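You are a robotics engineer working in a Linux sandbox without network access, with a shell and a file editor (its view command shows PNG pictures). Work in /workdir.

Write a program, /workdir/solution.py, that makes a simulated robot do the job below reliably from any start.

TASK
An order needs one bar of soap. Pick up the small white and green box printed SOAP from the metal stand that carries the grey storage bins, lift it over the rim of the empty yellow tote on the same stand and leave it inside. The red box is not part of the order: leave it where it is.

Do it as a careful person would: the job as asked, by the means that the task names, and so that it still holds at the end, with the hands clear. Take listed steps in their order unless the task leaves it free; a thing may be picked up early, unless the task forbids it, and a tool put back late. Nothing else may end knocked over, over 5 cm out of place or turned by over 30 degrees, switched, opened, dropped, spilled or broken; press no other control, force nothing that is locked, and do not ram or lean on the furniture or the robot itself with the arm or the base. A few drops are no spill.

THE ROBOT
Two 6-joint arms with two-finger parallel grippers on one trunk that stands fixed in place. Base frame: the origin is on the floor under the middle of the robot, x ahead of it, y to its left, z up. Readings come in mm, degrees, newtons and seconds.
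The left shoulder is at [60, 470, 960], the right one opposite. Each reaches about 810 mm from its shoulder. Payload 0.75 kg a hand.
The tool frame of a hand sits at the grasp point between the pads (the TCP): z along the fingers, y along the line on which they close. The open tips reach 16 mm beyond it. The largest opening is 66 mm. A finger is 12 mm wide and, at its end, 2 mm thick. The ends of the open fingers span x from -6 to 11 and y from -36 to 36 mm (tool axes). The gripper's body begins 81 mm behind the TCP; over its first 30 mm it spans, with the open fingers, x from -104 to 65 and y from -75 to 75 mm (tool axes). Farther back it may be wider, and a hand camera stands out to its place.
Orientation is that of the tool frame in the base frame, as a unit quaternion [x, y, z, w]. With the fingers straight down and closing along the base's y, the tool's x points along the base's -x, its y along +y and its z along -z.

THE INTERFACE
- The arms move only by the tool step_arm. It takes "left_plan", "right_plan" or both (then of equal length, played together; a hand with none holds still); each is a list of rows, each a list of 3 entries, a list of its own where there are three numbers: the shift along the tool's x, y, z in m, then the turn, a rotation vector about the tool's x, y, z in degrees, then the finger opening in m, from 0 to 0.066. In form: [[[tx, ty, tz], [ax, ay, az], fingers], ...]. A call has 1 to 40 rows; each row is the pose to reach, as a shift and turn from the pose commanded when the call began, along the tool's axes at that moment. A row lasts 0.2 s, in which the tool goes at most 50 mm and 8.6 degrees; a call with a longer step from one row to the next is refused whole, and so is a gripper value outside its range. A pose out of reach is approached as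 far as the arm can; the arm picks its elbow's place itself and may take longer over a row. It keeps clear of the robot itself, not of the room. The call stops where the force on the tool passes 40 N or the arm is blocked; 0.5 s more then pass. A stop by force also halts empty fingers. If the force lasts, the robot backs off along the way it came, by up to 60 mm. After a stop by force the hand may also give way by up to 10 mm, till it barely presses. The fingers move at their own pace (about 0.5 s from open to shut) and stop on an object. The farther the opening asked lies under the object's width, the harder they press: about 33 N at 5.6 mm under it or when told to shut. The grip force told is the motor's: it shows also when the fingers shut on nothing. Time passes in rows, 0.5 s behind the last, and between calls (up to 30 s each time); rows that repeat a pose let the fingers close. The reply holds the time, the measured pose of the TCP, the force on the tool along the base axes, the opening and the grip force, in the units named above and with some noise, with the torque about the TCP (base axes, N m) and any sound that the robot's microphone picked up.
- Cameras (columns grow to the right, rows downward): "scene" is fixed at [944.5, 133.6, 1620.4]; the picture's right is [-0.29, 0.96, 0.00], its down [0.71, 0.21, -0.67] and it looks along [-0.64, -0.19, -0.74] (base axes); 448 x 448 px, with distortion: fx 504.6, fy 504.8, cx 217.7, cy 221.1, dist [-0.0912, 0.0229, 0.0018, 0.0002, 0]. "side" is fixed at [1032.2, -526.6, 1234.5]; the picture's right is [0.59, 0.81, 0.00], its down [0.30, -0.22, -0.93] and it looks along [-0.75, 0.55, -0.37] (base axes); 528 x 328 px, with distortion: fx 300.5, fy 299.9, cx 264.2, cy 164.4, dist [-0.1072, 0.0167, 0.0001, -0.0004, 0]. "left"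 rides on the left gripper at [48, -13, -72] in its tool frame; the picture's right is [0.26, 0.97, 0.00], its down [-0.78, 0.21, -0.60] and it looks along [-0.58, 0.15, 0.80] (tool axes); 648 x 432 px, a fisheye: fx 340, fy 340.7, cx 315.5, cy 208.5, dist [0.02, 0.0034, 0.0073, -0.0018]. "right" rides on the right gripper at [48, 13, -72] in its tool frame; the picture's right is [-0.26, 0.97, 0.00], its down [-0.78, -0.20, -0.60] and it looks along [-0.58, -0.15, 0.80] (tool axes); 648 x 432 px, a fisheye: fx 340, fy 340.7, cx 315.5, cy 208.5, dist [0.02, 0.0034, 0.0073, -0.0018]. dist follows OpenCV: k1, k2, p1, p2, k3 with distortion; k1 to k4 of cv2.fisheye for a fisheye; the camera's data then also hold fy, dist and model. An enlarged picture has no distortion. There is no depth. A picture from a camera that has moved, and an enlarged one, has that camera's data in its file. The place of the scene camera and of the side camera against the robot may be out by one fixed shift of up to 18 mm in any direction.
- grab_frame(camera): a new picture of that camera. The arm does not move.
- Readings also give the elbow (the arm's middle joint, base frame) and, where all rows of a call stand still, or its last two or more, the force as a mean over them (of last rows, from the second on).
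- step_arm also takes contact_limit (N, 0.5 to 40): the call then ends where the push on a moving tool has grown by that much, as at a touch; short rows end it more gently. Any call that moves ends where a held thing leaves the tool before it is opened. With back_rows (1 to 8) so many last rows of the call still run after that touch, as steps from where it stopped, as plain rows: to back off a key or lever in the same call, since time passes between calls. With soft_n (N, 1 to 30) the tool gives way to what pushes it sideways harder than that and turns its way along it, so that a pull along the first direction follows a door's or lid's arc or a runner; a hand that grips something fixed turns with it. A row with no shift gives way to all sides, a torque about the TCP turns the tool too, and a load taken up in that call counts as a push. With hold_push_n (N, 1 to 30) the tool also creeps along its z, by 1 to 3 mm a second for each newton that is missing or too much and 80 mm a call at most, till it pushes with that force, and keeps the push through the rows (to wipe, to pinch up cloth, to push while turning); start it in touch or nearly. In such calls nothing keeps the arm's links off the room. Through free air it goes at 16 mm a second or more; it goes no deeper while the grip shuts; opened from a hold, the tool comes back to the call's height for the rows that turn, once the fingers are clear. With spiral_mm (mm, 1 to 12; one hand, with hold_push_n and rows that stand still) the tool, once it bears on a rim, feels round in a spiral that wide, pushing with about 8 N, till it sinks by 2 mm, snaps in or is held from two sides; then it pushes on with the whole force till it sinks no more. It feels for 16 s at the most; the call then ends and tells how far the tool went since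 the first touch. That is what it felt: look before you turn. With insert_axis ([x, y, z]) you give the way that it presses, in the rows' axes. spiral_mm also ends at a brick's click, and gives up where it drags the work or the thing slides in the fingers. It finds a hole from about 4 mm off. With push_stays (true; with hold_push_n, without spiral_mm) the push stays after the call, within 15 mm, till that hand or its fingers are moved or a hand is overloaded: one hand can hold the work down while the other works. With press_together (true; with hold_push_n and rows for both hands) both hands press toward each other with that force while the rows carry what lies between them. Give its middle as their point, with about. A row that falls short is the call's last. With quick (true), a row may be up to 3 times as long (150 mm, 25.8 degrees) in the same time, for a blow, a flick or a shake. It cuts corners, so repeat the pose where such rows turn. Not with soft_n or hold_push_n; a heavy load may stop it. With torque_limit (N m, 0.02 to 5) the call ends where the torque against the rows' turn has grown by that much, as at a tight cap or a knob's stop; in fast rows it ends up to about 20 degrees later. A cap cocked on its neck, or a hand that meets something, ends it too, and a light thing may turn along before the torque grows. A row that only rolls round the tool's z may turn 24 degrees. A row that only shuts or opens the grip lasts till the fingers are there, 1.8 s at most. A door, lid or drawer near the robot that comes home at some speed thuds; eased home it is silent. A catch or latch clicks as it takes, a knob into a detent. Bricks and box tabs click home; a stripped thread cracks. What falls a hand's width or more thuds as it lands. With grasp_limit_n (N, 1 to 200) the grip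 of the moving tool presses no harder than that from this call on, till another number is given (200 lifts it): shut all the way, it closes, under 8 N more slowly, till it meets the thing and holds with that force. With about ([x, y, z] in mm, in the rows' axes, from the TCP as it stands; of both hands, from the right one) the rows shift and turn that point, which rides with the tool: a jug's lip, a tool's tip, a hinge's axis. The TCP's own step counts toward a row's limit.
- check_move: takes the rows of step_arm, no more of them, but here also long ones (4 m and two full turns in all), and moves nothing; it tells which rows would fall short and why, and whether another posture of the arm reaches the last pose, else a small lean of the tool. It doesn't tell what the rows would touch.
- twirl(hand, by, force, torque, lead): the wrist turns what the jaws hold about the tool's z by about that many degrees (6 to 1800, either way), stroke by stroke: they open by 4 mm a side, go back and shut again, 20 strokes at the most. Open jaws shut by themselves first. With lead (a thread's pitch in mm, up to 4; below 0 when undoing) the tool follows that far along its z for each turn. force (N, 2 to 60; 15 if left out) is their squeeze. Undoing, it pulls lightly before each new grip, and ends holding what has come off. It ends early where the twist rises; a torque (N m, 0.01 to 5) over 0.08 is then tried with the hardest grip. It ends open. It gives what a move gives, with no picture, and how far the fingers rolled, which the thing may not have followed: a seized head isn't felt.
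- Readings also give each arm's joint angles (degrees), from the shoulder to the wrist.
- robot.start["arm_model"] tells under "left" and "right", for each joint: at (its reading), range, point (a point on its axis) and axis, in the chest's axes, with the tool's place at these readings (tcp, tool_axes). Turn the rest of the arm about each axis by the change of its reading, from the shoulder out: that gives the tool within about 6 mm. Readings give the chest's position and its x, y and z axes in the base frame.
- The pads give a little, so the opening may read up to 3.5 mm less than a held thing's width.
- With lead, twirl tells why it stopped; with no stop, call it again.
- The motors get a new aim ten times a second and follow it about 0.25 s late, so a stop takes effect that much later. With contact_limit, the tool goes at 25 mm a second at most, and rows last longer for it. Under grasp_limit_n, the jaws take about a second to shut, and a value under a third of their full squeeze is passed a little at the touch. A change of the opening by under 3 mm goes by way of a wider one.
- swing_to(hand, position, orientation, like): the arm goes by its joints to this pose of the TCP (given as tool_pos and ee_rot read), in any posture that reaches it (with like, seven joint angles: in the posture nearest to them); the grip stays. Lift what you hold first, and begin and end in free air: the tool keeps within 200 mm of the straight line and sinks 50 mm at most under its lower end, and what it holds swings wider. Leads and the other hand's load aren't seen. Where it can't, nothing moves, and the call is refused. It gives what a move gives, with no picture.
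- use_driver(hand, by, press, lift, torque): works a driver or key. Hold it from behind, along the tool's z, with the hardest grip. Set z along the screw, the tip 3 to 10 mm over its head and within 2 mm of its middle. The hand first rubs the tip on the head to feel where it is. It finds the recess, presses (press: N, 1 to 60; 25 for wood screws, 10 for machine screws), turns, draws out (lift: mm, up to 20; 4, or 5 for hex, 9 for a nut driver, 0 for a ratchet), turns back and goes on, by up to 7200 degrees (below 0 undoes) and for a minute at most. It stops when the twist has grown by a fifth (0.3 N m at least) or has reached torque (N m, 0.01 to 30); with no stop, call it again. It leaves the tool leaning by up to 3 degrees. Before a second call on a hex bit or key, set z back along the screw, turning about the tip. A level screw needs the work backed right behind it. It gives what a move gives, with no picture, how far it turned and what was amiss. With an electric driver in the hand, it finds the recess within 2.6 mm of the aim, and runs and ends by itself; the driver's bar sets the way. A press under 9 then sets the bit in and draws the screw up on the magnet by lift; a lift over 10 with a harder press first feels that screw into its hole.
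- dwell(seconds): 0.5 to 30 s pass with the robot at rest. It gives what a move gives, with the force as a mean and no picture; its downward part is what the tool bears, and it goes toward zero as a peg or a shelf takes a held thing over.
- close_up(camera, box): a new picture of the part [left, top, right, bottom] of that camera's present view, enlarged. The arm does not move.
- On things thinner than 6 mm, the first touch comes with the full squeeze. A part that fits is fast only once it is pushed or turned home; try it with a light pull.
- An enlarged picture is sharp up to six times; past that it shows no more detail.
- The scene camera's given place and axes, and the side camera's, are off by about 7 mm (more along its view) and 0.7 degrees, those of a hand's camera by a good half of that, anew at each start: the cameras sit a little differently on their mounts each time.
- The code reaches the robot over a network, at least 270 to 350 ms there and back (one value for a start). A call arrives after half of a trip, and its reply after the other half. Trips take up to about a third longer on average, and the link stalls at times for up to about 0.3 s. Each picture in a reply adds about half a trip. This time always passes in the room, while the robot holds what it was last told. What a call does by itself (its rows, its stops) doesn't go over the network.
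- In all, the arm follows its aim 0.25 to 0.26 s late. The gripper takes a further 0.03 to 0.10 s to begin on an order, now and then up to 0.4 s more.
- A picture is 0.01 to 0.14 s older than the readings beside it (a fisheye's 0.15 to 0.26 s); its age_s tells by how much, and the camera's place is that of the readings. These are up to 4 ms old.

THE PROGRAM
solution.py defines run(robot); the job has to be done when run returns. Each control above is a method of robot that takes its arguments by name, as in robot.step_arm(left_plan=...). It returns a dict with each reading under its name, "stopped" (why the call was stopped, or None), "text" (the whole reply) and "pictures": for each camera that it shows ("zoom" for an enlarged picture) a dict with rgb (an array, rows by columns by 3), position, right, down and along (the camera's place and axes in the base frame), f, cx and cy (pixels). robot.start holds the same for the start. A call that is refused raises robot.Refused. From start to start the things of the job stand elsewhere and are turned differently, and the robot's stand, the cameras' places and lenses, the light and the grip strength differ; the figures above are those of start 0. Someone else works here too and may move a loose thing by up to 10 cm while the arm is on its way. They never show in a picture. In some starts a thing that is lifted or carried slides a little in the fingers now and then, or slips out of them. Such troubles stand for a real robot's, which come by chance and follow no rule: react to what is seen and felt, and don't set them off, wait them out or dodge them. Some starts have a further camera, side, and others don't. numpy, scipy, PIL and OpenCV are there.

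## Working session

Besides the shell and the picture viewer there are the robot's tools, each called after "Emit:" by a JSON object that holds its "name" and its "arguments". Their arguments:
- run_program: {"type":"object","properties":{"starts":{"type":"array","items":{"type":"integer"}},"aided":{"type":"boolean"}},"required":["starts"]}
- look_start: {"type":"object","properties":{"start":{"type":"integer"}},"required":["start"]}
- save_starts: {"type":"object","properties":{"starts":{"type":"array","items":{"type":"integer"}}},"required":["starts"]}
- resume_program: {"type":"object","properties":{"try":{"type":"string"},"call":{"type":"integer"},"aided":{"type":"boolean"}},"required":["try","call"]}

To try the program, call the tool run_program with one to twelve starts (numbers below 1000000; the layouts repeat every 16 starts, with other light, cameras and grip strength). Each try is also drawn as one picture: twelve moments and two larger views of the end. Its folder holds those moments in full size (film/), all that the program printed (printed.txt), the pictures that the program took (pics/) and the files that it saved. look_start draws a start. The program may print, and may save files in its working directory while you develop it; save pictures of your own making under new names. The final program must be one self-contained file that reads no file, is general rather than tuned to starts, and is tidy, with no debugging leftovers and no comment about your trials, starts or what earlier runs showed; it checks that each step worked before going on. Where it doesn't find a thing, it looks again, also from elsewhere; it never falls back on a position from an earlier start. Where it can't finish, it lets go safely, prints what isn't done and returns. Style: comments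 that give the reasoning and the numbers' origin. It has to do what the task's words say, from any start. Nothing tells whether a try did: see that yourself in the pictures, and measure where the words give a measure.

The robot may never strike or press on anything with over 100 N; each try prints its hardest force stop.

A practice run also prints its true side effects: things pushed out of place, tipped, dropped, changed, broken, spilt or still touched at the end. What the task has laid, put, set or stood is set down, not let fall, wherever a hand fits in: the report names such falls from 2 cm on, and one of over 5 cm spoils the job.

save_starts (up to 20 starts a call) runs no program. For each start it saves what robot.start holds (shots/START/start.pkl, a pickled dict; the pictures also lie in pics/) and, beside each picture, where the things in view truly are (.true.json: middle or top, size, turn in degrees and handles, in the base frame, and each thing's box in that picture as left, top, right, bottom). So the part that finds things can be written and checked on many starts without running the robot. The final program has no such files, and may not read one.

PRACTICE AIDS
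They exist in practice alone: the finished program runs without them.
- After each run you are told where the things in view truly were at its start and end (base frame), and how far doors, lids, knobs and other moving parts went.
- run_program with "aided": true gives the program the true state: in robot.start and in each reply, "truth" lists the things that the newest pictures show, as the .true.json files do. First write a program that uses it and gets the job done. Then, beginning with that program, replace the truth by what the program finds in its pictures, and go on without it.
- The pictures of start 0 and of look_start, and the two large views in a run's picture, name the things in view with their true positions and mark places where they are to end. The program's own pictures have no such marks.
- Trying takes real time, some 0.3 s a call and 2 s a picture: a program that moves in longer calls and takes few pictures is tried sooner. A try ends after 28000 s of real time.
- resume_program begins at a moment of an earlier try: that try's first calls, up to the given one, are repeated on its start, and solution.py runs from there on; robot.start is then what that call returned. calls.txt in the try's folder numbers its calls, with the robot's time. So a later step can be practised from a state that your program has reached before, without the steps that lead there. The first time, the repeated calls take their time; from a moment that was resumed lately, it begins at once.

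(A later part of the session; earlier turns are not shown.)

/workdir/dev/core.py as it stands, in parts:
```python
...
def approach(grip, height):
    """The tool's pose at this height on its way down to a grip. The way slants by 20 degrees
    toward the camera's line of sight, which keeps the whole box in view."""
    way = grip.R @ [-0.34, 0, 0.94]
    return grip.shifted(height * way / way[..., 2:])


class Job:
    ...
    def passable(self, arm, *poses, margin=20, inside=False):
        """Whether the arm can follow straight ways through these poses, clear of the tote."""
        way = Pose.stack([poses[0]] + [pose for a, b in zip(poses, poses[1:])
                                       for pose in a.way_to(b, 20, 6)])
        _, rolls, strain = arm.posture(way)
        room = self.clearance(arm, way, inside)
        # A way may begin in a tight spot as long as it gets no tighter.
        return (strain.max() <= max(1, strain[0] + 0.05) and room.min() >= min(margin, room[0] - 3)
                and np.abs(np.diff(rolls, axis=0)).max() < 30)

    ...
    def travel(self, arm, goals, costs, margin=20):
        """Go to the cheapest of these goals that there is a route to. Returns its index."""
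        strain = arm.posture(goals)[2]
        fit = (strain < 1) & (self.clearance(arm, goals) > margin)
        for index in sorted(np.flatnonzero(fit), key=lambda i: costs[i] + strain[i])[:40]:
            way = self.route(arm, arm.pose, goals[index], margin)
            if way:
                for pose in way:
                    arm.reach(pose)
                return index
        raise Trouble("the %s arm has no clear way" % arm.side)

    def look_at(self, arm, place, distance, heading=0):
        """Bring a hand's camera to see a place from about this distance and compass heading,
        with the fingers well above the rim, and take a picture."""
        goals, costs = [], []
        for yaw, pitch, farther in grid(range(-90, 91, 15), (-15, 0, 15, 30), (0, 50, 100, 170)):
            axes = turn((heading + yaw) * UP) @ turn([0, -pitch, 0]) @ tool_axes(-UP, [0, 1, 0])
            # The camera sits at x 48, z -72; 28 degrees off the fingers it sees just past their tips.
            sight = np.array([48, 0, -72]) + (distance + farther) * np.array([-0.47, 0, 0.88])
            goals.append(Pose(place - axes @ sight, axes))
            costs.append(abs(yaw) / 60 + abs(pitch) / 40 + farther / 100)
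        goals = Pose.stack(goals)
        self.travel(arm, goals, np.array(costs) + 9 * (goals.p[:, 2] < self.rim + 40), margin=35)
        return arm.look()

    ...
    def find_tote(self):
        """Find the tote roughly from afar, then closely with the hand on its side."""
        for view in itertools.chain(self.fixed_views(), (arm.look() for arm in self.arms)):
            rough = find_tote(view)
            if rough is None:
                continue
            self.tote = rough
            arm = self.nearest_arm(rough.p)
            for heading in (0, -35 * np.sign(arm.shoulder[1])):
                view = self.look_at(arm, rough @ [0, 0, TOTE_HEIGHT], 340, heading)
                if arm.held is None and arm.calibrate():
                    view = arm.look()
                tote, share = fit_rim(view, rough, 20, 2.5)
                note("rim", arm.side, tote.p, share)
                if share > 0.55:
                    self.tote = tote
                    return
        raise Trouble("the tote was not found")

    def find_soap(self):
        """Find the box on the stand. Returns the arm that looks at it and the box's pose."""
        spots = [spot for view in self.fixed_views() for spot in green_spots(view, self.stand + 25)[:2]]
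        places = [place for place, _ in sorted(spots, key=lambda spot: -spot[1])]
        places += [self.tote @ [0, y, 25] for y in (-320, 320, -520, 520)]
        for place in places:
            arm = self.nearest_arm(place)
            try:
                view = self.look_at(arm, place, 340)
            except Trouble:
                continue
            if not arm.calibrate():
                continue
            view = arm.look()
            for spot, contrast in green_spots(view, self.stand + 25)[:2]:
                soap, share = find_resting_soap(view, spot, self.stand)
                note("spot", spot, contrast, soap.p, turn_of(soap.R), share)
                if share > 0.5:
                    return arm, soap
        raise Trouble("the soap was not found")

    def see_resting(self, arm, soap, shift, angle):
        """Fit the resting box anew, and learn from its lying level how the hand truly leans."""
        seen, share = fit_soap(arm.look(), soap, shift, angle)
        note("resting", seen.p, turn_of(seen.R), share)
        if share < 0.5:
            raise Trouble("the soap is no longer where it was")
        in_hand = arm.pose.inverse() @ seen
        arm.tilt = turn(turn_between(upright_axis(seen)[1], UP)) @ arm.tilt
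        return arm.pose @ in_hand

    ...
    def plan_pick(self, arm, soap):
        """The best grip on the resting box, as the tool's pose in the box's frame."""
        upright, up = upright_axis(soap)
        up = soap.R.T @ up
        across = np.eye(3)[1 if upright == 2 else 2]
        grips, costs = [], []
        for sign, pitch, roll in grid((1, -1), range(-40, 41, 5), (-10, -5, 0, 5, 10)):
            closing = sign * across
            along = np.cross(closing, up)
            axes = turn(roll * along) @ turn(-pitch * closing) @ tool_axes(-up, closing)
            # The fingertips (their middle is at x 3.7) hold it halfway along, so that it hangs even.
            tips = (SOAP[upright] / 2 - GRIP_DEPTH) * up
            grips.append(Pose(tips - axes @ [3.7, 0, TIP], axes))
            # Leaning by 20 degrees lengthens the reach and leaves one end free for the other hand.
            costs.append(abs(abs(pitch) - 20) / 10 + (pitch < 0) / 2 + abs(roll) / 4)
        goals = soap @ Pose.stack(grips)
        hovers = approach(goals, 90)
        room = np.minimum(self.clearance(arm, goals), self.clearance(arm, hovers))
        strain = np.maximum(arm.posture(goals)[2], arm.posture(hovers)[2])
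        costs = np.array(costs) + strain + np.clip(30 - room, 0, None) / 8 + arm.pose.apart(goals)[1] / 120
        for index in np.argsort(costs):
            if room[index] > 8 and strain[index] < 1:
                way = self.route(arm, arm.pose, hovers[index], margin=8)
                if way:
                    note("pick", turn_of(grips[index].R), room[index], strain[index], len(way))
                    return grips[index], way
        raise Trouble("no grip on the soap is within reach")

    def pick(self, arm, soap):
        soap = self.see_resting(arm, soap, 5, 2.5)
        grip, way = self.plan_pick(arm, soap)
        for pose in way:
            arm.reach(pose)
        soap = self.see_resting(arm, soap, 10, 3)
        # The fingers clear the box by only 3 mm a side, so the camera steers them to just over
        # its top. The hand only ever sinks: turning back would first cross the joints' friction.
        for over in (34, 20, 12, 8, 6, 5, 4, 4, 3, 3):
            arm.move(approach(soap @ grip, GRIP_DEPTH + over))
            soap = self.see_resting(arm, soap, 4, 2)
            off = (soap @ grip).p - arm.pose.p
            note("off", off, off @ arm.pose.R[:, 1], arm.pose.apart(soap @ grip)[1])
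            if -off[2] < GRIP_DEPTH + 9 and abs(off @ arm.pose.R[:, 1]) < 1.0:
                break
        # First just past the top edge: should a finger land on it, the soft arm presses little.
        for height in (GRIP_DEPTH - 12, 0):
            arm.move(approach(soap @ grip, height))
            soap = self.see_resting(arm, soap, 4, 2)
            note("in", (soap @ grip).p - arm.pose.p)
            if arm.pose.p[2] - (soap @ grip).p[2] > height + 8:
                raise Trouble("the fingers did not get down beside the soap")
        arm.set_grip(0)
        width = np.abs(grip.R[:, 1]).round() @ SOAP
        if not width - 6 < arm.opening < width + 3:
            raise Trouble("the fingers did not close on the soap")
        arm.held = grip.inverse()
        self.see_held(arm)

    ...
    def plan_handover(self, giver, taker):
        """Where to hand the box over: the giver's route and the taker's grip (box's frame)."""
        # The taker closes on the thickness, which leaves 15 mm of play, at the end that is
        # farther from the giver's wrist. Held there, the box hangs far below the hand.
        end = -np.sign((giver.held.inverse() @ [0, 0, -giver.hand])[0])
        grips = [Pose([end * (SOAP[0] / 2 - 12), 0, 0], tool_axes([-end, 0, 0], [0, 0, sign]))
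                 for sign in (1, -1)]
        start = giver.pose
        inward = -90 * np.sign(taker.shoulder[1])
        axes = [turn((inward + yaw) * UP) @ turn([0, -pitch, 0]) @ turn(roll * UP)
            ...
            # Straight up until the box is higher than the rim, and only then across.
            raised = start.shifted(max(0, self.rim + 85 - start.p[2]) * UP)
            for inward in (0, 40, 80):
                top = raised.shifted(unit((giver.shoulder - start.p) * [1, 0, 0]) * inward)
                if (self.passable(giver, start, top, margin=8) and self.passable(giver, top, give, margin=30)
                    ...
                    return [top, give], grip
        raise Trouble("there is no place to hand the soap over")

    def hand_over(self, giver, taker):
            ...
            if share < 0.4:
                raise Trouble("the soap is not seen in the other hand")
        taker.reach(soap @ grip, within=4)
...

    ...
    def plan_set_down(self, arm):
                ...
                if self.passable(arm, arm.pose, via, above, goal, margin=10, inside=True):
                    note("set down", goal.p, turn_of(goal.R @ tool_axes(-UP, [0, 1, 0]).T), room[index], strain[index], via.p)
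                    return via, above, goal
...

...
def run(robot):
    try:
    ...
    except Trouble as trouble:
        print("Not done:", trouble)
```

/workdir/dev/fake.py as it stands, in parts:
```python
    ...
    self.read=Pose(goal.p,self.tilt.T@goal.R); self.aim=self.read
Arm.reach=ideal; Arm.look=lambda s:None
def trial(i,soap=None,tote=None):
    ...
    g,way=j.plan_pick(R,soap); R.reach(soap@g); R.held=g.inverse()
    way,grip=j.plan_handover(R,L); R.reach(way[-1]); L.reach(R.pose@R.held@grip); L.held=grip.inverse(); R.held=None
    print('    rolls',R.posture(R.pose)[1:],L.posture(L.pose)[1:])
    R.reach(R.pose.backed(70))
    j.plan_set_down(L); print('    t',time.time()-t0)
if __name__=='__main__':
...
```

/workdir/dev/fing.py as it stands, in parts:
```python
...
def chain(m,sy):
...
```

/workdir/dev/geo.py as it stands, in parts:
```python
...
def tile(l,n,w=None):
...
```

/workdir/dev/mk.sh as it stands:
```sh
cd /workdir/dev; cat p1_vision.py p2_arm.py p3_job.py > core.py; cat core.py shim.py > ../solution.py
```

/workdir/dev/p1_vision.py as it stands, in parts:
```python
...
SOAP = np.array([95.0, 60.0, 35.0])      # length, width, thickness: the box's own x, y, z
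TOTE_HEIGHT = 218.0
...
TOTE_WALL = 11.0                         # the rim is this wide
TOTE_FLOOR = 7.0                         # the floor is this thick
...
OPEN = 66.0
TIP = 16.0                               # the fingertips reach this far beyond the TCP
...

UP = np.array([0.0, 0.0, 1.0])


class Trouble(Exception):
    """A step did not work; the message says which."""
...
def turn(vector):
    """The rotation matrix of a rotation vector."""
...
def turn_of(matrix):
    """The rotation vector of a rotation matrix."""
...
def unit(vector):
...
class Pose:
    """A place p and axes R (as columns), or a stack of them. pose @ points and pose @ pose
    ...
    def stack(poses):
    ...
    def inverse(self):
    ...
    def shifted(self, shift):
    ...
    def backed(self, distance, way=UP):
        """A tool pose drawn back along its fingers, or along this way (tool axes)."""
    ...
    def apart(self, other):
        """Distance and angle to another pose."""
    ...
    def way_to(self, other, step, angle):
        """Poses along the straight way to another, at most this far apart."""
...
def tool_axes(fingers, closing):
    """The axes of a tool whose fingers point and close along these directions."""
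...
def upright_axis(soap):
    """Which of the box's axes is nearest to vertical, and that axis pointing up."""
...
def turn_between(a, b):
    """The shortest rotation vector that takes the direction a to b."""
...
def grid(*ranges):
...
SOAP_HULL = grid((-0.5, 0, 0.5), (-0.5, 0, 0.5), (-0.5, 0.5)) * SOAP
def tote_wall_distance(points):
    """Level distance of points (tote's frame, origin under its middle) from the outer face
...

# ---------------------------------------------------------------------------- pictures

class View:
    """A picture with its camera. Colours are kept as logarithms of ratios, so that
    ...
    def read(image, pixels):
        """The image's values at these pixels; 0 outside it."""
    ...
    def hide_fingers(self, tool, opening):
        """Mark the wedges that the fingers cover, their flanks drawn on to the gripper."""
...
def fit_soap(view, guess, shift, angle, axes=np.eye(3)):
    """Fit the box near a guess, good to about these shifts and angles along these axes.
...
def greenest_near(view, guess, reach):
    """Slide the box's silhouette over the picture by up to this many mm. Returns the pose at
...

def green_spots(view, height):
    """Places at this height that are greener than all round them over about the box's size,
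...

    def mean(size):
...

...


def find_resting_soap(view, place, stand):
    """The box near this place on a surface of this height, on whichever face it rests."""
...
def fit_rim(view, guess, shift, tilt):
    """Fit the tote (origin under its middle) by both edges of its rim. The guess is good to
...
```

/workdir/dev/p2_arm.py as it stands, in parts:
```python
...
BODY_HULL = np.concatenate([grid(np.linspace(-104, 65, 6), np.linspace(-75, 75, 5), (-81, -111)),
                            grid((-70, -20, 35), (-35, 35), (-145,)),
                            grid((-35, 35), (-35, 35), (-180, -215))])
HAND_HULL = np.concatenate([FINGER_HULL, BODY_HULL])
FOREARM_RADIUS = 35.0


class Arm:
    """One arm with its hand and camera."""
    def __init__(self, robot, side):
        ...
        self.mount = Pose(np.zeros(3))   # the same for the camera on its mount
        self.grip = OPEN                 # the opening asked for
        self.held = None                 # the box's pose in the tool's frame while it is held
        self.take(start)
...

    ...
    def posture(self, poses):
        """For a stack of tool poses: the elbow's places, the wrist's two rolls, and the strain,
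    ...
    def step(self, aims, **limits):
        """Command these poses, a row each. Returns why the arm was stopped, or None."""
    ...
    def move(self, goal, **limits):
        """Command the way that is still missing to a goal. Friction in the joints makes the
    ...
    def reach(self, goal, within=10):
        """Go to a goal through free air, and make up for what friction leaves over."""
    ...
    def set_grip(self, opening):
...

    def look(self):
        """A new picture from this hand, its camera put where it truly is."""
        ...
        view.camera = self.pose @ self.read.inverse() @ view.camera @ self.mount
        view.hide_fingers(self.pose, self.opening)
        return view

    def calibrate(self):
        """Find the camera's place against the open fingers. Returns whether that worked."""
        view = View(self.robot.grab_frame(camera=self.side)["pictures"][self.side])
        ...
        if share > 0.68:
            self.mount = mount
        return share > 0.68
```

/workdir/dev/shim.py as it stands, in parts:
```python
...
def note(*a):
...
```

View /workdir/dev/v.png

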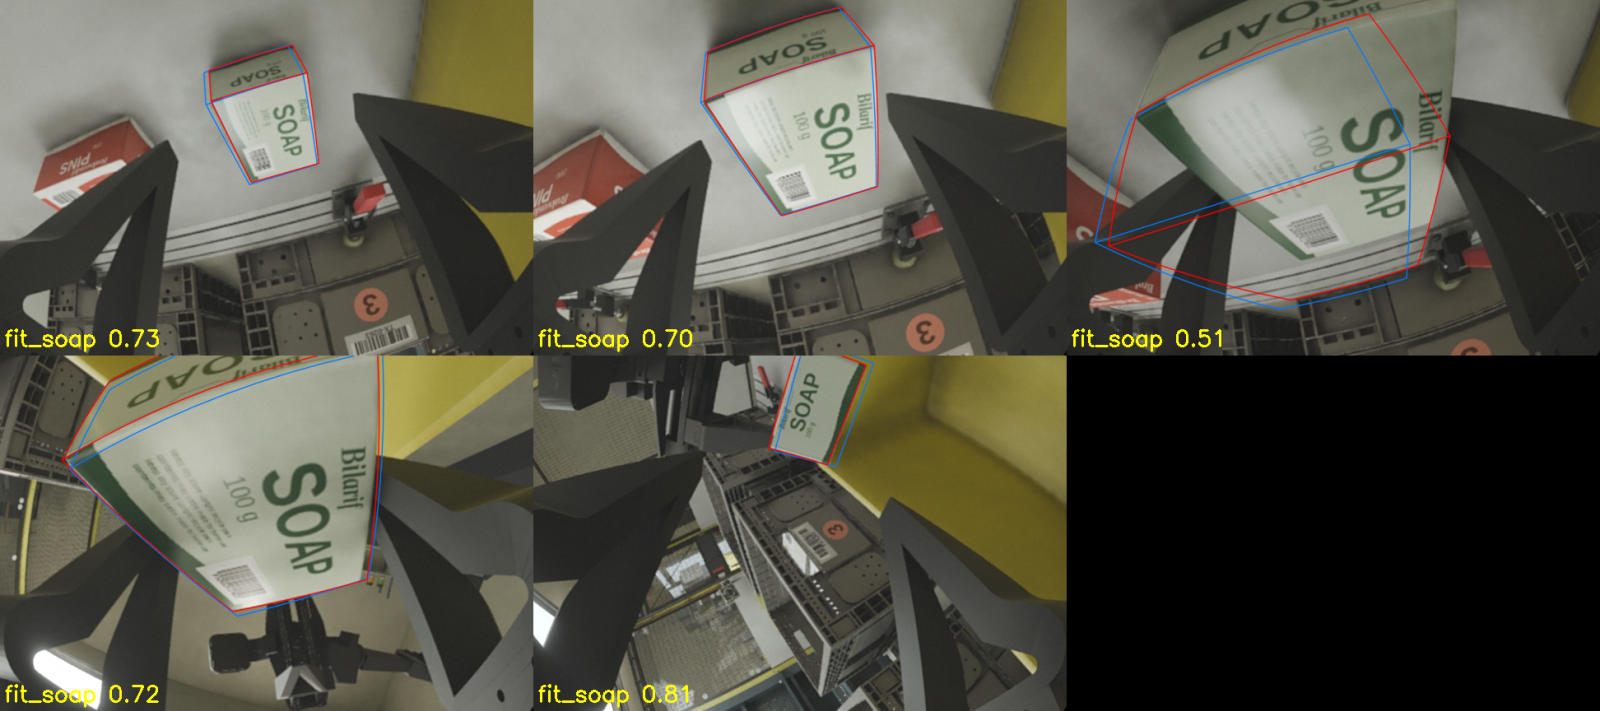

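```bash
cd /workdir/dev; python3 - <<'E'
s=open('p1_vision.py').read()
s=s.replace('''def green_spots(view, height):''','''def follow_soap(view, guess, shift, angle):
    """As fit_soap, but where the edges fit poorly, also try the greenest place nearby."""
    fits = [fit_soap(view, guess, shift, angle)]
    if fits[0][1] < SURE + 0.1:
        fits.append(fit_soap(view, greenest_near(view, guess, 40)[0], 5, angle))
    return max(fits, key=lambda fit: fit[1])


def green_spots(view, height):''')
s=s.replace('''UP = np.array([0.0, 0.0, 1.0])
''','''# A fit counts from this share of its outline on: chance edges in clutter give up to a half.
SURE = 0.56

UP = np.array([0.0, 0.0, 1.0])
''',1)
open('p1_vision.py','w').write(s)
E
cat > p3_job.py <<'E'


# ---------------------------------------------------------------------------- the job

GRIP_DEPTH = 26.0                        # the tips go this far down the box's 35 mm sides
# A hand nears the box along this way (tool axes). It slants by 20 degrees from the fingers
# toward the camera's line of sight, which keeps the whole box in view.
SLANT = np.array([-0.34, 0, 0.94])


def approach(grip, height):
    """The tool's pose at this height on its way down to a grip."""
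    return grip.backed(height / -(grip.R @ SLANT)[..., 2:], SLANT)


class Job:
    def __init__(self, robot):
        self.robot = robot
        self.arms = [Arm(robot, "left"), Arm(robot, "right")]
        self.fixed = [name for name in ("scene", "side") if name in robot.start["pictures"]]
        self.tote = None                 # its origin lies on the stand, under its middle
        self.taken_from = None           # where the box lay, once it has been picked up

    @property
    def stand(self):
        return self.tote.p[2]

    @property
    def rim(self):
        return self.stand + TOTE_HEIGHT

    @property
    def holder(self):
        return next((arm for arm in self.arms if arm.held is not None), None)

    def fixed_views(self):
        for name in self.fixed:
            yield View(self.robot.grab_frame(camera=name)["pictures"][name])

    def nearest_arm(self, place):
        return min(self.arms, key=lambda arm: np.linalg.norm(place - arm.shoulder))

    def other(self, arm):
        return self.arms[arm is self.arms[0]]

    # ------------------------------------------------------------------ room to move

    def clearance(self, arm, poses):
        """The least gap that the hand, its load and the forearm keep to the tote, and the
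        gripper's body to the things on the stand. For a stack of poses."""
        into = self.tote.inverse()
        poses_in = into @ poses

        def gaps(points):
            """How far points are from the wall's outer face and from its inner face."""
            outer, over = tote_wall_distance(points), points[..., 2] - TOTE_HEIGHT
            return [np.where((level > 0) & (over > 0), np.hypot(level, over), np.maximum(level, over))
                    for level in (outer, -outer - TOTE_WALL)]

        load = np.zeros((0, 3)) if arm.held is None else arm.held @ SOAP_HULL
        outside, inside = gaps(poses_in[:, None] @ np.concatenate([HAND_HULL, load]))
        # All of the hand has to be on the same side of the wall.
        hand = np.maximum(outside.min(1), inside.min(1))
        forearm = np.linspace(poses.backed(arm.hand).p, arm.posture(poses)[0], 24, axis=1)
        forearm = np.maximum(*gaps(into @ forearm)).min(1) - FOREARM_RADIUS
        body = (poses_in[:, None] @ BODY_HULL)[..., 2].min(1) - SOAP[2]
        return np.min([hand, forearm, body], 0)

    def passable(self, arm, *poses, margin=20):
        """Whether the arm can follow straight ways through these poses, clear of the tote."""
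        way = Pose.stack([poses[0]] + [pose for a, b in zip(poses, poses[1:])
                                       for pose in a.way_to(b, 20, 6)])
        _, rolls, strain = arm.posture(way)
        room = self.clearance(arm, way)
        # A way may begin in a tight spot as long as it gets no tighter.
        return (strain.max() <= max(1, strain[0] + 0.05) and room.min() >= min(margin, room[0] - 3)
                and np.abs(np.diff(rolls, axis=0)).max() < 30)

    def route(self, arm, goal, margin=20):
        """Waypoints to a goal: straight, or else up, across above the rim and down."""
        start = arm.pose
        high = max(self.rim + 80, start.p[2], goal.p[2])
        over_start, over_goal = (pose.shifted((high - pose.p[2]) * UP) for pose in (start, goal))
        # Drawn in toward the shoulder, a stretched arm can rise further.
        drawn_in = over_start.shifted(unit((arm.shoulder - start.p) * [1, 1, 0]) * 60)
        for way in ([goal], [over_start, goal], [drawn_in, goal], [over_goal, goal],
                    [over_start, over_goal, goal], [drawn_in, over_goal, goal]):
            if self.passable(arm, start, *way, margin=margin):
                return way
        return None

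    def travel(self, arm, goals, costs):
        """Go to the cheapest of these goals, well clear of the tote, that there is a route to."""
        strain = arm.posture(goals)[2]
        fit = (strain < 1) & (self.clearance(arm, goals) > 35)
        for index in sorted(np.flatnonzero(fit), key=lambda i: costs[i] + strain[i])[:60]:
            way = self.route(arm, goals[index], 30)
            if way:
                for pose in way:
                    arm.reach(pose)
                return
        raise Trouble("the %s arm has no clear way" % arm.side)

    def look_at(self, arm, place, distance, heading=0):
        """Bring a hand's camera to see a place from about this distance and compass heading,
        with the fingers well above the rim, and take a picture."""
        goals, costs = [], []
        for yaw, pitch, farther in grid(range(-90, 91, 15), (-15, 0, 15, 30), (0, 50, 100, 170)):
            axes = turn((heading + yaw) * UP) @ turn([0, -pitch, 0]) @ DOWNWARD
            # The camera sits at x 48, z -72; 28 degrees off the fingers it sees just past their tips.
            sight = np.array([48, 0, -72]) + (distance + farther) * np.array([-0.47, 0, 0.88])
            goals.append(Pose(place - axes @ sight, axes))
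            costs.append(abs(yaw) / 60 + abs(pitch) / 40 + farther / 100)
        goals = Pose.stack(goals)
        self.travel(arm, goals, np.array(costs) + 9 * (goals.p[:, 2] < self.rim + 40))
        if not arm.calibrated and arm.held is None:
            arm.calibrate()
        return arm.look()

    def park(self, arm):
        """Take a hand out of the other's way: high up, in front of its own shoulder."""
        options = grid((260, 340), (-100, 0), (100, 160), range(-180, 180, 30), (0, 25, 50))
        goals = Pose.stack([
            Pose([arm.shoulder[0] + ahead, arm.shoulder[1] + aside * np.sign(arm.shoulder[1]),
                  self.rim + up], turn([0, -pitch, 0]) @ turn(roll * UP) @ DOWNWARD)
            for ahead, aside, up, roll, pitch in options])
        self.travel(arm, goals, np.abs(options[:, 3]) / 90 + options[:, 4] / 60)

    def withdraw(self, arm):
        """Open an empty hand and draw it straight back from whatever is between its fingers."""
        arm.set_grip(OPEN)
        for distance in (75, 50, 30):
            if self.passable(arm, arm.pose, arm.pose.backed(distance), margin=8):
                arm.reach(arm.pose.backed(distance))
                return

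    # ------------------------------------------------------------------ finding things

    def find_tote(self):
        """Find the tote roughly from afar, then closely with the hand on its side."""
        for view in itertools.chain(self.fixed_views(), (arm.look() for arm in self.arms)):
            rough = find_tote(view)
            if rough is None:
                continue
            self.tote = rough
            arm = self.nearest_arm(rough.p)
            for heading in (0, -35 * np.sign(arm.shoulder[1])):
                view = self.look_at(arm, rough @ [0, 0, TOTE_HEIGHT], 340, heading)
                tote, share = fit_rim(view, rough, 20, 2.5)
                note("rim", arm.side, tote.p, share)
                if share > SURE:
                    self.tote = tote
                    return
        raise Trouble("the tote was not found")

    def find_soap(self):
        """Find the box on the stand. Returns the arm that looks at it and the box's pose."""
        spots = [spot for view in self.fixed_views() for spot in green_spots(view, self.stand + 25)[:2]]
        places = [place for place, _ in sorted(spots, key=lambda spot: -spot[1])]
        places += [self.tote @ [0, y, 25] for y in (-320, 320, -520, 520)]
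        for place in places:
            arm = self.nearest_arm(place)
            try:
                view = self.look_at(arm, place, 340)
            except Trouble:
                continue
            for spot, contrast in green_spots(view, self.stand + 25)[:2]:
                soap, share = find_resting_soap(view, spot, self.stand)
                note("spot", spot, contrast, soap.p, turn_of(soap.R), share, greenest_near(view, soap, 0)[1] * 100)
                # The red box has nearly the same size, so the colour is checked once more.
                if share > SURE and greenest_near(view, soap, 0)[1] > 0:
                    return arm, soap
        raise Trouble("the soap was not found")

    def see_resting(self, arm, soap, shift, angle):
        """Fit the resting box anew, and learn from its lying level how the hand truly leans."""
        seen, share = follow_soap(arm.look(), soap, shift, angle)
        note("resting", seen.p, turn_of(seen.R), share)
        if share < SURE or soap.apart(seen)[0] > 4 * shift:
            raise Trouble("the soap is no longer where it was")
        in_hand = arm.pose.inverse() @ seen
        arm.tilt = turn(turn_between(upright_axis(seen)[1], UP)) @ arm.tilt
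        return arm.pose @ in_hand

    def see_held(self, arm):
        """Fit the box anew in the hand. It may have slid and turned in the pads' plane."""
        seen, share = fit_soap(arm.look(), arm.pose @ arm.held, [6, 2, 6], [2.5, 8, 2.5], arm.pose.R)
        held = arm.pose.inverse() @ seen
        note("held", arm.side, held.p, held.apart(arm.held), share)
        if share > SURE:
            arm.held = held

    # ------------------------------------------------------------------ picking up

    def plan_pick(self, arm, soap):
        """The best grip on the resting box (the tool's pose in the box's frame) and the route
        to above it."""
        upright, up = upright_axis(soap)
        up = soap.R.T @ up
        across = np.eye(3)[1 if upright == 2 else 2]
        grips, costs = [], []
        for sign, pitch, roll in grid((1, -1), range(-40, 41, 5), (-10, -5, 0, 5, 10)):
            closing = sign * across
            along = np.cross(closing, up)
            axes = turn(roll * along) @ turn(-pitch * closing) @ tool_axes(-up, closing)
            # The fingertips (their middle is at x 3.7) hold it halfway along, so that it hangs even.
            tips = (SOAP[upright] / 2 - GRIP_DEPTH) * up
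            grips.append(Pose(tips - axes @ [3.7, 0, TIP], axes))
            # Leaning by 20 degrees lengthens the reach and leaves one end free for the other hand.
            costs.append(abs(abs(pitch) - 20) / 10 + (pitch < 0) / 2 + abs(roll) / 4)
        goals = soap @ Pose.stack(grips)
        hovers = approach(goals, 90)
        room = np.minimum(self.clearance(arm, goals), self.clearance(arm, hovers))
        strain = np.maximum(arm.posture(goals)[2], arm.posture(hovers)[2])
        costs = np.array(costs) + strain + np.clip(30 - room, 0, None) / 8 + arm.pose.apart(goals)[1] / 120
        for index in np.argsort(costs):
            if room[index] > 8 and strain[index] < 1:
                way = self.route(arm, hovers[index], margin=8)
                if way:
                    note("pick", turn_of(grips[index].R), room[index], strain[index], len(way))
                    return grips[index], way
        raise Trouble("no grip on the soap is within reach")

    def pick(self, arm, soap):
        soap = self.see_resting(arm, soap, 5, 2.5)
        grip, way = self.plan_pick(arm, soap)
        for pose in way:
            arm.reach(pose)
        soap = self.see_resting(arm, soap, 8, 3)
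        # The fingers clear the box by only 3 mm a side, so the camera steers them to just over
        # its top. The hand only ever sinks: turning back would first cross the joints' friction.
        for over in (34, 20, 12, 8, 6, 5, 4, 4, 3, 3):
            arm.move(approach(soap @ grip, GRIP_DEPTH + over))
            soap = self.see_resting(arm, soap, 4, 2)
            off = (soap @ grip).p - arm.pose.p
            note("off", off, off @ arm.pose.R[:, 1], arm.pose.apart(soap @ grip)[1])
            if -off[2] < GRIP_DEPTH + 9 and abs(off @ arm.pose.R[:, 1]) < 1.0:
                break
        # First just past the top edge: should a finger land on it, the soft arm presses little.
        for height in (GRIP_DEPTH - 12, 0):
            arm.move(approach(soap @ grip, height))
            soap = self.see_resting(arm, soap, 4, 2)
            note("in", (soap @ grip).p - arm.pose.p)
            if arm.pose.p[2] - (soap @ grip).p[2] > height + 8:
                raise Trouble("the fingers did not get down beside the soap")
        arm.close_on(soap, np.abs(grip.R[:, 1]).round() @ SOAP)
        self.taken_from = soap.p
        self.see_held(arm)

    # ------------------------------------------------------------------ handing over

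    def plan_handover(self, giver, taker):
        """Where to hand the box over: the giver's route and the taker's grip (box's frame)."""
        # The taker closes on the thickness, which leaves 15 mm of play, at the end that is
        # farther from the giver's wrist. Held there, the box hangs far below the hand.
        end = -np.sign((giver.held.inverse() @ [0, 0, -giver.hand])[0])
        grips = [Pose([end * (SOAP[0] / 2 - 12), 0, 0], tool_axes([-end, 0, 0], [0, 0, sign]))
                 for sign in (1, -1)]
        start = giver.pose
        inward = -90 * np.sign(taker.shoulder[1])
        axes = [turn((inward + yaw) * UP) @ turn([0, -pitch, 0]) @ turn(roll * UP) @ DOWNWARD
                for yaw, pitch, roll in grid(range(-60, 61, 15), (30, 45, 60, 75), range(0, 360, 15))]
        # Over the opening, from where the taker has only a short way down.
        spots = grid((-45, -20, 10), range(-130, 131, 26), (TOTE_HEIGHT + 80, TOTE_HEIGHT + 110))
        takes = Pose(np.repeat(self.tote @ spots, len(axes), 0), np.tile(axes, (len(spots), 1, 1)))
        takes = takes.backed(35)
        readies = takes.backed(110, SLANT)
        plans = []
        for grip in grips:
            if cdist(grip @ HAND_HULL, giver.held.inverse() @ BODY_HULL).min() < 20:
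                continue
            gives = takes @ (giver.held @ grip).inverse()
            strains = np.array([taker.posture(takes)[2], taker.posture(readies)[2],
                                giver.posture(gives)[2], giver.posture(gives.backed(75))[2]])
            costs = (strains.mean(0) + strains.max(0) + np.repeat(np.abs(spots[:, 0]), len(axes)) / 100
                     + (start.apart(gives)[1] + taker.pose.apart(takes)[1]) / 150
                     + (takes.p[:, 2] - self.rim) / 200)
            plans += [(costs[i], gives[i], takes[i], grip) for i in np.argsort(costs)[:150]
                      if strains[:, i].max() < 0.9]
        for cost, give, take, grip in sorted(plans, key=lambda plan: plan[0]):
            if min(self.clearance(giver, give[None]), self.clearance(taker, take[None])) < 30:
                continue
            # Straight up until the box is higher than the rim, and only then across.
            raised = start.shifted(max(0, self.rim + 85 - start.p[2]) * UP)
            for inward in (0, 40, 80):
                top = raised.shifted(unit((giver.shoulder - start.p) * [1, 0, 0]) * inward)
                if (self.passable(giver, start, top, margin=8) and self.passable(giver, top, give, margin=25)
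                        and self.passable(taker, taker.pose, take.backed(110, SLANT), take)):
                    note("handover", cost, give.p, give.R[:, 2], take.p, take.R[:, 2], inward)
                    return [top, give], grip
        raise Trouble("there is no place to hand the soap over")

    def hand_over(self, giver, taker):
        (top, give), grip = self.plan_handover(giver, taker)
        taker.reach((give @ giver.held @ grip).backed(110, SLANT))
        giver.reach(top)
        giver.tilt = np.eye(3)           # the lean seen at the stand does not hold up here
        giver.reach(give)
        self.see_held(giver)
        # The two arms' readings disagree by up to 30 mm, so the taker's camera steers it.
        soap = greenest_near(taker.look(), giver.pose @ giver.held, 40)[0]
        for distance, shift in ((90, 6), (50, 4), (0, 4)):
            taker.reach((soap @ grip).backed(distance, SLANT), within=6)
            soap, share = follow_soap(taker.look(), soap, shift, 4)
            note("offered", soap.p, soap.apart(giver.pose @ giver.held), share, taker.pose.inverse() @ (soap @ grip).p)
            if share < SURE:
                raise Trouble("the soap is not seen in the other hand")
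        taker.close_on(soap, SOAP[2])
        giver.held = None
        self.withdraw(giver)

    # ------------------------------------------------------------------ setting down

    def plan_set_down(self, arm, places):
        """The route to above the best of these places, and the tool's pose with the box
        resting there."""
        held = arm.held
        # The box's face that looks most away from the hand is to go down.
        plumb = turn(turn_between(upright_axis(held)[1], UP))
        options = grid(range(-180, 180, 15), (0, 5, 10))
        axes = np.array([self.tote.R @ turn(yaw * UP) @ turn([0, -lean, 0]) @ DOWNWARD @ plumb
                         for yaw, lean in options])
        feet = (axes @ (held @ SOAP_HULL).T)[:, 2].min(1)
        offsets = (axes @ held.p) * [1, 1, 0] + feet[:, None] * UP
        goals = Pose((places[:, None] - offsets).reshape(-1, 3), np.tile(axes, (len(places), 1, 1)))
        room, strain = self.clearance(arm, goals), arm.posture(goals)[2]
        costs = (np.tile(options[:, 1], len(places)) / 8 + strain - np.minimum(room, 40) / 5
                 + arm.pose.apart(goals)[1] / 150)
        for index in [i for i in np.argsort(costs) if room[i] > 10 and strain[i] < 0.9][:200]:
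            goal = goals[index]
            # From here the gripper's body sinks straight past the rim.
            above = goal.shifted((self.rim + 60 - (goal @ BODY_HULL)[:, 2].min()) * UP)
            way = self.passable(arm, above, goal, margin=10) and self.route(arm, above, 15)
            if way:
                note("set down", goal.p, turn_of(goal.R @ DOWNWARD.T), room[index], strain[index], len(way), above.p)
                return way, goal
        raise Trouble("the %s hand cannot reach the place for the soap" % arm.side)

    def lower(self, arm, goal):
        """Sink until the box bears, which is expected at this pose, and let go."""
        arm.move(goal.shifted(30 * UP))
        # The joints' friction hides a light touch in the force, but the height shows it: the
        # hand stops following. The arm gives 1 mm to the newton, so two 6 mm steps press gently.
        heights = []
        while True:
            stopped = arm.step([arm.aim.shifted(-6 * UP)])
            heights.append(arm.read.p[2] - goal.p[2])
            note("sink", heights[-1])
            if heights[-1] < 20 and len(heights) > 2 and heights[-3] - heights[-1] < 4:
                break
            if stopped or heights[-1] < -35 or (len(heights) > 5 and heights[-6] - heights[-1] < 8):
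                raise Trouble("the soap did not come to rest at the expected height")
        arm.held = None
        self.withdraw(arm)

    def put_in_tote(self, arm):
        places = grid(range(-30, 31, 5), range(-120, 121, 20), (TOTE_FLOOR,))
        self.see_held(arm)
        way, goal = self.plan_set_down(arm, self.tote @ places)
        tote, share = fit_rim(arm.look(), self.tote, 10, 2.5)
        note("rim", tote.p, share)
        for pose in way:
            arm.reach(pose, within=6)
        tote, share = fit_rim(arm.look(), self.tote, 10, 2.5)
        note("rim", tote.p, share)
        self.see_held(arm)
        self.lower(arm, goal)

    def do(self):
        self.find_tote()
        giver, soap = self.find_soap()
        self.pick(giver, soap)
        taker = self.other(giver)
        self.hand_over(giver, taker)
        self.park(giver)
        self.put_in_tote(taker)
        taker.look()
        self.look_at(taker, self.tote @ [0, 0, 50], 400)
        self.look_at(taker, self.tote @ [0, 0, 218], 340)


def run(robot):
    try:
        Job(robot).do()
    except Trouble as trouble:
        print("Not done:", trouble)
E
python3 - <<'E'
s=open('p2_arm.py').read()
s=s.replace('''FOREARM_RADIUS = 35.0
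''','''FOREARM_RADIUS = 35.0
DOWNWARD = tool_axes(-UP, [0, 1, 0])     # fingers straight down, the camera toward the robot
''')
s=s.replace('''        self.grip = OPEN                 # the opening asked for
''','''        self.calibrated = False          # whether that has been seen
        self.grip = OPEN                 # the opening asked for
''')
s=s.replace('''    def look(self):''','''    def close_on(self, soap, width):
        """Grip the box, which is this wide between the pads; they give by up to 3.5 mm."""
        self.set_grip(0)
        if not width - 6 < self.opening < width + 4:
            raise Trouble("the %s hand did not close on the soap" % self.side)
        self.held = self.pose.inverse() @ soap

    def look(self):''')
s=s.replace('''        view.hide_fingers(self.pose, self.opening)
''','''        view.hide_fingers(self.pose, self.opening)
''')
s=s.replace('''        """Find the camera's place against the open fingers. Returns whether that worked."""''','''        """Find the camera's place against the open fingers."""''')
s=s.replace('''            self.mount = mount
        return share > 0.68''','''            self.mount, self.calibrated = mount, True''')
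open('p2_arm.py','w').write(s)
s=open('fake.py').read()
s=s.replace("j.plan_set_down(L)","j.park(R); print('    park',R.pose.p); j.plan_set_down(L,j.tote@grid(range(-30, 31, 5), range(-120, 121, 20), (TOTE_FLOOR,)))").replace("Arm.look=lambda s:None","Arm.look=lambda s:None; Arm.calibrate=lambda s:None")
open('fake.py','w').write(s)
E
sh mk.sh; OMP_NUM_THREADS=1 python3 fake.py
```

```text
0 [510.  60. 702.] [ 550. -250.  719.]
    look [ 299.6   60.  1060.9] [ 414.7 -250.   990.2]
    pick [  0. 160.   0.] 29.06858747083122 0.5212553682539609 1
    handover 1.7614158969369536 [ 488.   -48.4 1006.6] [ 0.2  0.6 -0.8] [ 490.   -10.2 1009.1] [ 0.  -1.  -0.3] 0
    rolls (array([ 21.6, -60.4]), np.float64(0.0)) (array([-84.9,  27.6]), np.float64(0.0))
    park [ 320.  -370.1 1020. ]
    set down [510. 140. 792.] [  0.   0. -90.] 28.31651376146786 0.4169006793594671 1 [510. 140. 899.]
    t 0.7094550132751465
1 [560.  60. 702.] [ 600. -250.  719.]
    look [ 349.6   60.  1060.9] [ 464.7 -250.   990.2]
    pick [  0. 160.   0.] 29.06858747083122 0.2838981287983529 1
    handover 2.0310237620330507 [ 537.7  -24.4 1004.6] [ 0.3  0.8 -0.5] [ 532.2   11.3 1017.5] [ 0.2 -0.8 -0.5] 0
    rolls (array([ 53.5, -99.1]), np.float64(0.18250004707939052)) (array([-56.3,  11. ]), np.float64(0.11509536752968756))
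    park [ 320.1 -370.  1020. ]
    set down [546.9 140.  794.3] [ 0. -5.  0.] 17.887690796765668 0.6823514489553361 1 [546.9 140.  905. ]
    t 0.6163246631622314
2 [560. 110. 702.] [ 600. -200.  719.]
    look [ 349.6  110.  1060.9] [ 464.7 -200.   990.2]
    pick [  0. 160.   0.] 29.06858747083122 0.3933599171688648 1
    handover 2.033959777603029 [ 537.7  -26.4 1004.6] [ 0.3  0.8 -0.5] [ 532.2    9.3 1017.5] [ 0.2 -0.8 -0.5] 0
    rolls (array([ 53.8, -99.5]), np.float64(0.18055575281957323)) (array([-56.1,  10.7]), np.float64(0.13298732346035155))
    park [ 319.9 -370.  1020. ]
    set down [560. 190. 792.] [  0.   0. -90.] 28.31651376146786 0.6668504038181766 2 [560. 190. 899.]
    t 0.5733416080474854
6 [460.  60. 702.] [ 500. -250.  719.]
    look [ 298.9  103.2 1110.5] [ 450.8 -250.   967.4]
    pick [  0. 160.   0.] 29.06858747083122 0.7084325168894556 1
    handover 1.597785874985445 [ 470.    26.7 1003.8] [ 0.   0.9 -0.4] [ 470.    58.7 1024.7] [ 0.  -0.7 -0.7] 0
    rolls (array([ 69.5, -88.6]), np.float64(0.0)) (array([-41.7, -20.6]), np.float64(0.0))
    park [ 320.  -370.1 1020. ]
    set down [460. 120. 792.] [  0.   0. -90.] 28.31651376146786 0.0 1 [460. 120. 899.]
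    t 0.5979609489440918
7 [410. 110. 702.] [ 450. -200.  719.]
    look [ 243.2  110.  1110.5] [ 400.8 -200.   967.4]
    pick [  0. 160.   0.] 29.06858747083122 0.6669853258954646 1
    handover 1.5745268975196174 [ 420.1   24.6 1003.6] [-0.   0.9 -0.4] [ 426.4   55.9 1024.7] [-0.2 -0.7 -0.7] 0
    rolls (array([ 77.5, -86.1]), np.float64(0.0)) (array([-44.5, -24.6]), np.float64(0.0))
    park [ 320.  -370.1 1020. ]
    set down [410. 190. 792.] [  0.   0. -90.] 28.31651376146786 0.0 1 [410. 190. 899.]
    t 0.562894344329834
9 [460.  10. 702.] [ 500. -300.  719.]
    look [ 315.6   93.4 1110.5] [ 450.8 -300.   967.4]
    pick [  -0. -160.   -0.] 27.814614780058605 0.4519016532517213 1
    handover 1.6284653542964977 [470.   25.6 997. ] [ 0.   0.9 -0.4] [ 470.    60.7 1024.7] [ 0.  -0.7 -0.7] 40
    rolls (array([70.4, 90. ]), np.float64(0.0)) (array([-41.8, -20.3]), np.float64(0.0))
    park [ 319.9 -370.1 1020. ]
    set down [460.  90. 792.] [  0.   0. -90.] 28.31651376146786 0.3109853559515576 1 [460.  90. 899.]
    t 0.5982527732849121
10 [510.  10. 702.] [ 550. -300.  719.]
    look [ 306.7   64.5 1060.9] [ 414.7 -300.   990.2]
    pick [  0. 160.   0.] 29.06858747083122 0.6708883435498497 1
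    handover 1.7277795904813986 [ 488.   -46.4 1006.6] [ 0.2  0.6 -0.8] [ 490.    -8.2 1009.1] [ 0.  -1.  -0.3] 0
    rolls (array([ 21.4, -60.1]), np.float64(0.0)) (array([-85.1,  28. ]), np.float64(0.0))
    park [ 320.1 -370.2 1020. ]
    set down [510.   93.1 794.3] [ -3.9  -3.9 -89.9] 27.79399020283128 0.7120975073467454 2 [510.   93.1 905. ]
    t 0.5591111183166504
```

Emit:
{"name": "run_program", "arguments": {"starts": [1,7], "aided": true}}

```text
start 1: the program ran to its end; ended at 32 s after 30 calls; force stops 0; side effects: none; picture: runs/006_start1/film.png
truly, at the start (base frame, mm): soap box middle [600.0, -250.0, 719.0], turned 0.0 degrees; open tub middle [560.0, 60.0, 811.0], turned 0.0 degrees
truly, at the end (base frame, mm): soap box middle [595.0, -254.0, 719.0], turned -1.0 degrees; open tub middle [560.0, 60.0, 811.0], turned 0.0 degrees; stationery box middle [600.0, -400.0, 724.0], turned -90.0 degrees; third clamp lever middle [740.0, -172.0, 743.0], turned to -0.0 degrees (shut 0.0, open 100.0); third clamp plunger middle [847.0, -172.0, 730.0], slid to 0.4 (shut -1.0, open 24.0); third clamp tip middle [891.0, -172.0, 730.0], slid to 2.0 (shut 0.0, open 5.0); second clamp lever middle [740.0, 304.0, 743.0], turned to -0.0 degrees (shut 0.0, open 100.0); fourth clamp lever middle [740.0, -656.0, 743.0], turned to -0.0 degrees (shut 0.0, open 100.0)
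truly, parts that move: third clamp lever turns from 0 (shut) to 100 (open) degrees: -0 at the start, -0 to -0 on the way, -0 at the end; third clamp plunger slides from -1 (shut) to 24 (open) mm: 0.4 at the start, 0.4 to 0.4 on the way, 0.4 at the end; third clamp tip slides from 0 (shut) to 5 (open) mm: 2 at the start, 2 to 2 on the way, 2 at the end; fourth clamp lever turns from 0 (shut) to 100 (open) degrees: -0 at the start, -0 to -0 on the way, -0 at the end; second clamp lever turns from 0 (shut) to 100 (open) degrees: -0 at the start, -0 to -0 on the way, -0 at the end
 84  66]  
  #3 l t=4 rows=1 [350.6, 46.1, 1073.5] F [ 10 -22   8] o 66.0 J [ 66  22  63 -28  83  67]  
rim left [554.6   50.75 700.21] 0.78
  #8 r t=8 rows=6 [444.4, -271.1, 1000.4] F [-3 -1  4] o 66.0 J [27 15 82  0 83 27]  
spot [ 585.   -260.    725.21] 0.02 [ 593.02 -250.46  713.64] [ 0.56  1.08 -2.38] 0.76 2.78
resting [ 593.12 -250.46  713.13] [ 0.64  1.18 -2.23] 0.75
pick [  0. 160.  -0.] 19.56 0.29 1
  #12 r t=12 rows=6 [520.6, -252.4, 818.3] F [3 1 5] o 66.0 J [ 29  32  94 -14  38  41]  
resting [ 602.2  -257.89  714.87] [-0.22 -0.46 -3.42] 0.72
  #14 r t=14 rows=2 [545.6, -252.6, 776.3] F [-12  -6   5] o 66.0 J [ 28  40  88 -16  37  42]  
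resting [ 601.88 -257.21  715.64] [ 0.18 -0.28 -3.45] 0.7
off [ 53.99  -4.67 -53.12] -1.02 1.09
  #16 r t=16 rows=1 [562.2, -256.8, 769.7] F [-14  -6   5] o 66.0 J [ 26  43  84 -15  37  41]  
resting [ 601.38 -256.2   715.45] [ 0.25 -0.11 -3.45] 0.68
off [ 37.07   0.48 -46.53] 3.14 0.45
  #18 r t=18 rows=1 [568.0, -255.1, 759.6] F [-14  -6   5] o 66.0 J [ 26  45  83 -15  36  40]  
resting [ 601.34 -256.57  716.18] [ 0.12  0.95 -3.05] 0.67
off [ 32.06  -1.47 -35.06] 0.42 0.79
  #20 r t=19 rows=1 [572.4, -254.2, 759.0] F [-16  -7   5] o 66.0 J [ 26  46  81 -14  36  39]  
resting [ 601.5  -256.29  716.75] [ 0.52 -0.14 -3.29] 0.7
off [ 27.    -2.36 -34.5 ] -0.75 0.56
  #22 r t=21 rows=1 [588.3, -254.6, 737.1] F [-15  -6   4] o 66.0 J [ 25  51  76 -13  37  37]  
resting [ 601.46 -255.23  717.15] [-0.39 -0.62 -2.98] 0.67
in [ 10.96  -0.39 -12.29]
  #24 r t=22 rows=1 [599.9, -255.7, 725.6] F [-17  -7   6] o 66.0 J [ 24  54  72 -12  38  36]  
resting [ 602.01 -254.75  717.2 ] [ 0.75  0.36 -2.97] 0.64
in [ 0.17  0.95 -0.6 ]
  #26 r t=25 rows=3 [601.2, -255.9, 725.8] F [-11  -5   6] o 58.4 J [ 24  54  72 -13  37  37]  
      TRUE soap box [601.0, -251.0, 720.0] 0.0 0 [702.0, 737.0]
held right [-8.84  0.48 13.48] [12.2  1.9] 0.45
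handover 2.1 [ 531.78  -31.22 1005.59] [ 0.32  0.65 -0.69] [ 525.41    5.52 1007.27] [ 0.25 -0.93 -0.26] 0
  #28 l t=28 rows=10 [462.9, 99.4, 1033.4] F [-6  3  3] o 66.0 J [ 27  16 105 101  47 -60]  
  #29 l t=30 rows=1 [466.2, 100.5, 1014.2] F [-12   6   1] o 66.0 J [ 27  18 105 101  48 -61]  
  #30 r t=32 rows=13 [599.7, -256.5, 839.3] F [2 2 5] o 0.0 J [ 24  42  70 -10  52  33] stopped in row 8 (right hand): the held thing left the tool; the commanded pose is now the measured one 
      TRUE soap box [595.0, -254.0, 719.0] -1.0 0 [702.0, 737.0]
Not done: the soap slipped out of the right hand

start 7: the program ran to its end; ended at 37 s after 36 calls; force stops 0; side effects: none; picture: runs/006_start7/film.png
truly, at the start (base frame, mm): soap box middle [450.0, -200.0, 719.0], turned 0.0 degrees; open tub middle [410.0, 110.0, 811.0], turned 0.0 degrees
truly, at the end (base frame, mm): soap box middle [447.0, -202.0, 719.0], turned 0.0 degrees; open tub middle [410.0, 110.0, 811.0], turned 0.0 degrees; third clamp lever middle [590.0, -122.0, 743.0], turned to -0.0 degrees (shut 0.0, open 100.0); stationery box middle [450.0, -350.0, 724.0], turned -90.0 degrees; third clamp plunger middle [697.0, -122.0, 730.0], slid to 0.4 (shut -1.0, open 24.0); third clamp tip middle [741.0, -122.0, 730.0], slid to 2.0 (shut 0.0, open 5.0); fourth clamp lever middle [590.0, -606.0, 743.0], turned to -0.0 degrees (shut 0.0, open 100.0)
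truly, parts that move: third clamp lever turns from 0 (shut) to 100 (open) degrees: -0 at the start, -0 to -0 on the way, -0 at the end; third clamp plunger slides from -1 (shut) to 24 (open) mm: 0.4 at the start, 0.4 to 0.4 on the way, 0.4 at the end; third clamp tip slides from 0 (shut) to 5 (open) mm: 2 at the start, 2 to 2 on the way, 2 at the end; fourth clamp lever turns from 0 (shut) to 100 (open) degrees: -0 at the start, -0 to -0 on the way, -0 at the end

  #15 r t=15 rows=1 [412.0, -202.7, 771.5] F [-9 -8  4] o 66.1 J [ 44  30 110 -30  30  67]  
resting [ 451.27 -202.89  718.34] [0.52 0.3  1.72] 0.76
off [ 37.56  -0.73 -45.15] -1.63 0.58
  #17 r t=16 rows=1 [417.0, -205.4, 764.4] F [-10  -7   5] o 66.1 J [ 43  31 109 -30  29  66]  
resting [ 451.67 -203.59  718.56] [0.26 0.07 1.79] 0.76
off [ 32.74   1.54 -38.  ] 0.87 0.57
  #19 r t=18 rows=1 [422.1, -203.6, 760.1] F [-9 -6  6] o 66.1 J [ 42  32 108 -29  29  65]  
resting [ 451.62 -203.85  718.86] [0.22 0.06 1.74] 0.72
off [ 27.57  -0.47 -33.4 ] -1.2 0.38
  #21 r t=20 rows=1 [425.4, -202.7, 760.3] F [-2  1  6] o 66.1 J [ 42  33 108 -29  28  65]  
resting [ 451.6  -204.16  718.68] [ 0.09 -0.04  1.75] 0.73
off [ 24.17  -1.58 -33.84] -2.56 0.55
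  #23 r t=22 rows=1 [424.9, -202.8, 759.3] F [-1 -1  4] o 66.1 J [ 42  33 108 -29  28  64]  
resting [ 451.71 -204.18  718.25] [-0.46 -0.94  1.86] 0.72
off [ 24.13  -1.12 -33.7 ] -2.37 1.25
  #25 r t=23 rows=1 [425.9, -207.6, 756.0] F [2 2 5] o 66.1 J [ 42  33 109 -33  28  68]  
resting [ 450.72 -203.99  718.27] [0.75 0.61 1.79] 0.72
off [ 23.23   3.06 -29.7 ] 3.07 1.4
  #27 r t=25 rows=1 [422.9, -204.2, 754.0] F [2 3 3] o 66.1 J [ 42  33 109 -31  27  66]  
resting [ 451.07 -204.18  718.67] [ 0.17 -0.13  1.88] 0.73
off [ 26.09  -0.16 -27.59] -0.92 0.35
  #29 r t=27 rows=1 [432.7, -207.7, 739.7] F [-8 -6  6] o 66.1 J [ 41  36 107 -30  26  65]  
resting [ 450.86 -204.37  718.69] [-0.64  0.28  1.88] 0.76
in [ 16.26   3.51 -13.08]
  #31 r t=28 rows=1 [449.0, -203.8, 726.7] F [-9 -6  8] o 66.1 J [ 40  40 103 -30  26  64]  
resting [ 452.17 -204.94  718.69] [ 0.19 -0.5   2.23] 0.66
in [ 1.1  -1.24 -0.23]
  #33 r t=30 rows=3 [450.3, -203.2, 726.3] F [-8 -5  5] o 58.7 J [ 40  40 103 -30  26  64]  
      TRUE soap box [450.0, -198.0, 719.0] 0.0 0 [702.0, 737.0]
      TRUE soap box [450.0, -198.0, 720.0] 0.0 0 [702.0, 737.0]
held right [-5.88  1.2  14.28] [9.9 2. ] 0.54
handover 1.57 [ 412.49   21.32 1003.38] [-0.01  0.91 -0.41] [ 420.54   52.16 1024.15] [-0.18 -0.68 -0.71] 0
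  #35 l t=34 rows=8 [399.1, 130.6, 1109.9] F [-16   7  -9] o 66.1 J [28 13 75 44 82 26]  
      TRUE soap box [451.0, -198.0, 719.0] 0.0 0 [702.0, 737.0]
  #36 r t=36 rows=13 [448.8, -204.7, 866.7] F [1 2 6] o 0.0 J [ 40  22 100 -18  45  49] stopped in row 9 (right hand): the held thing left the tool; the commanded pose is now the measured one 
      TRUE soap box [447.0, -202.0, 719.0] 0.0 0 [702.0, 737.0]
Not done: the soap slipped out of the right hand
```

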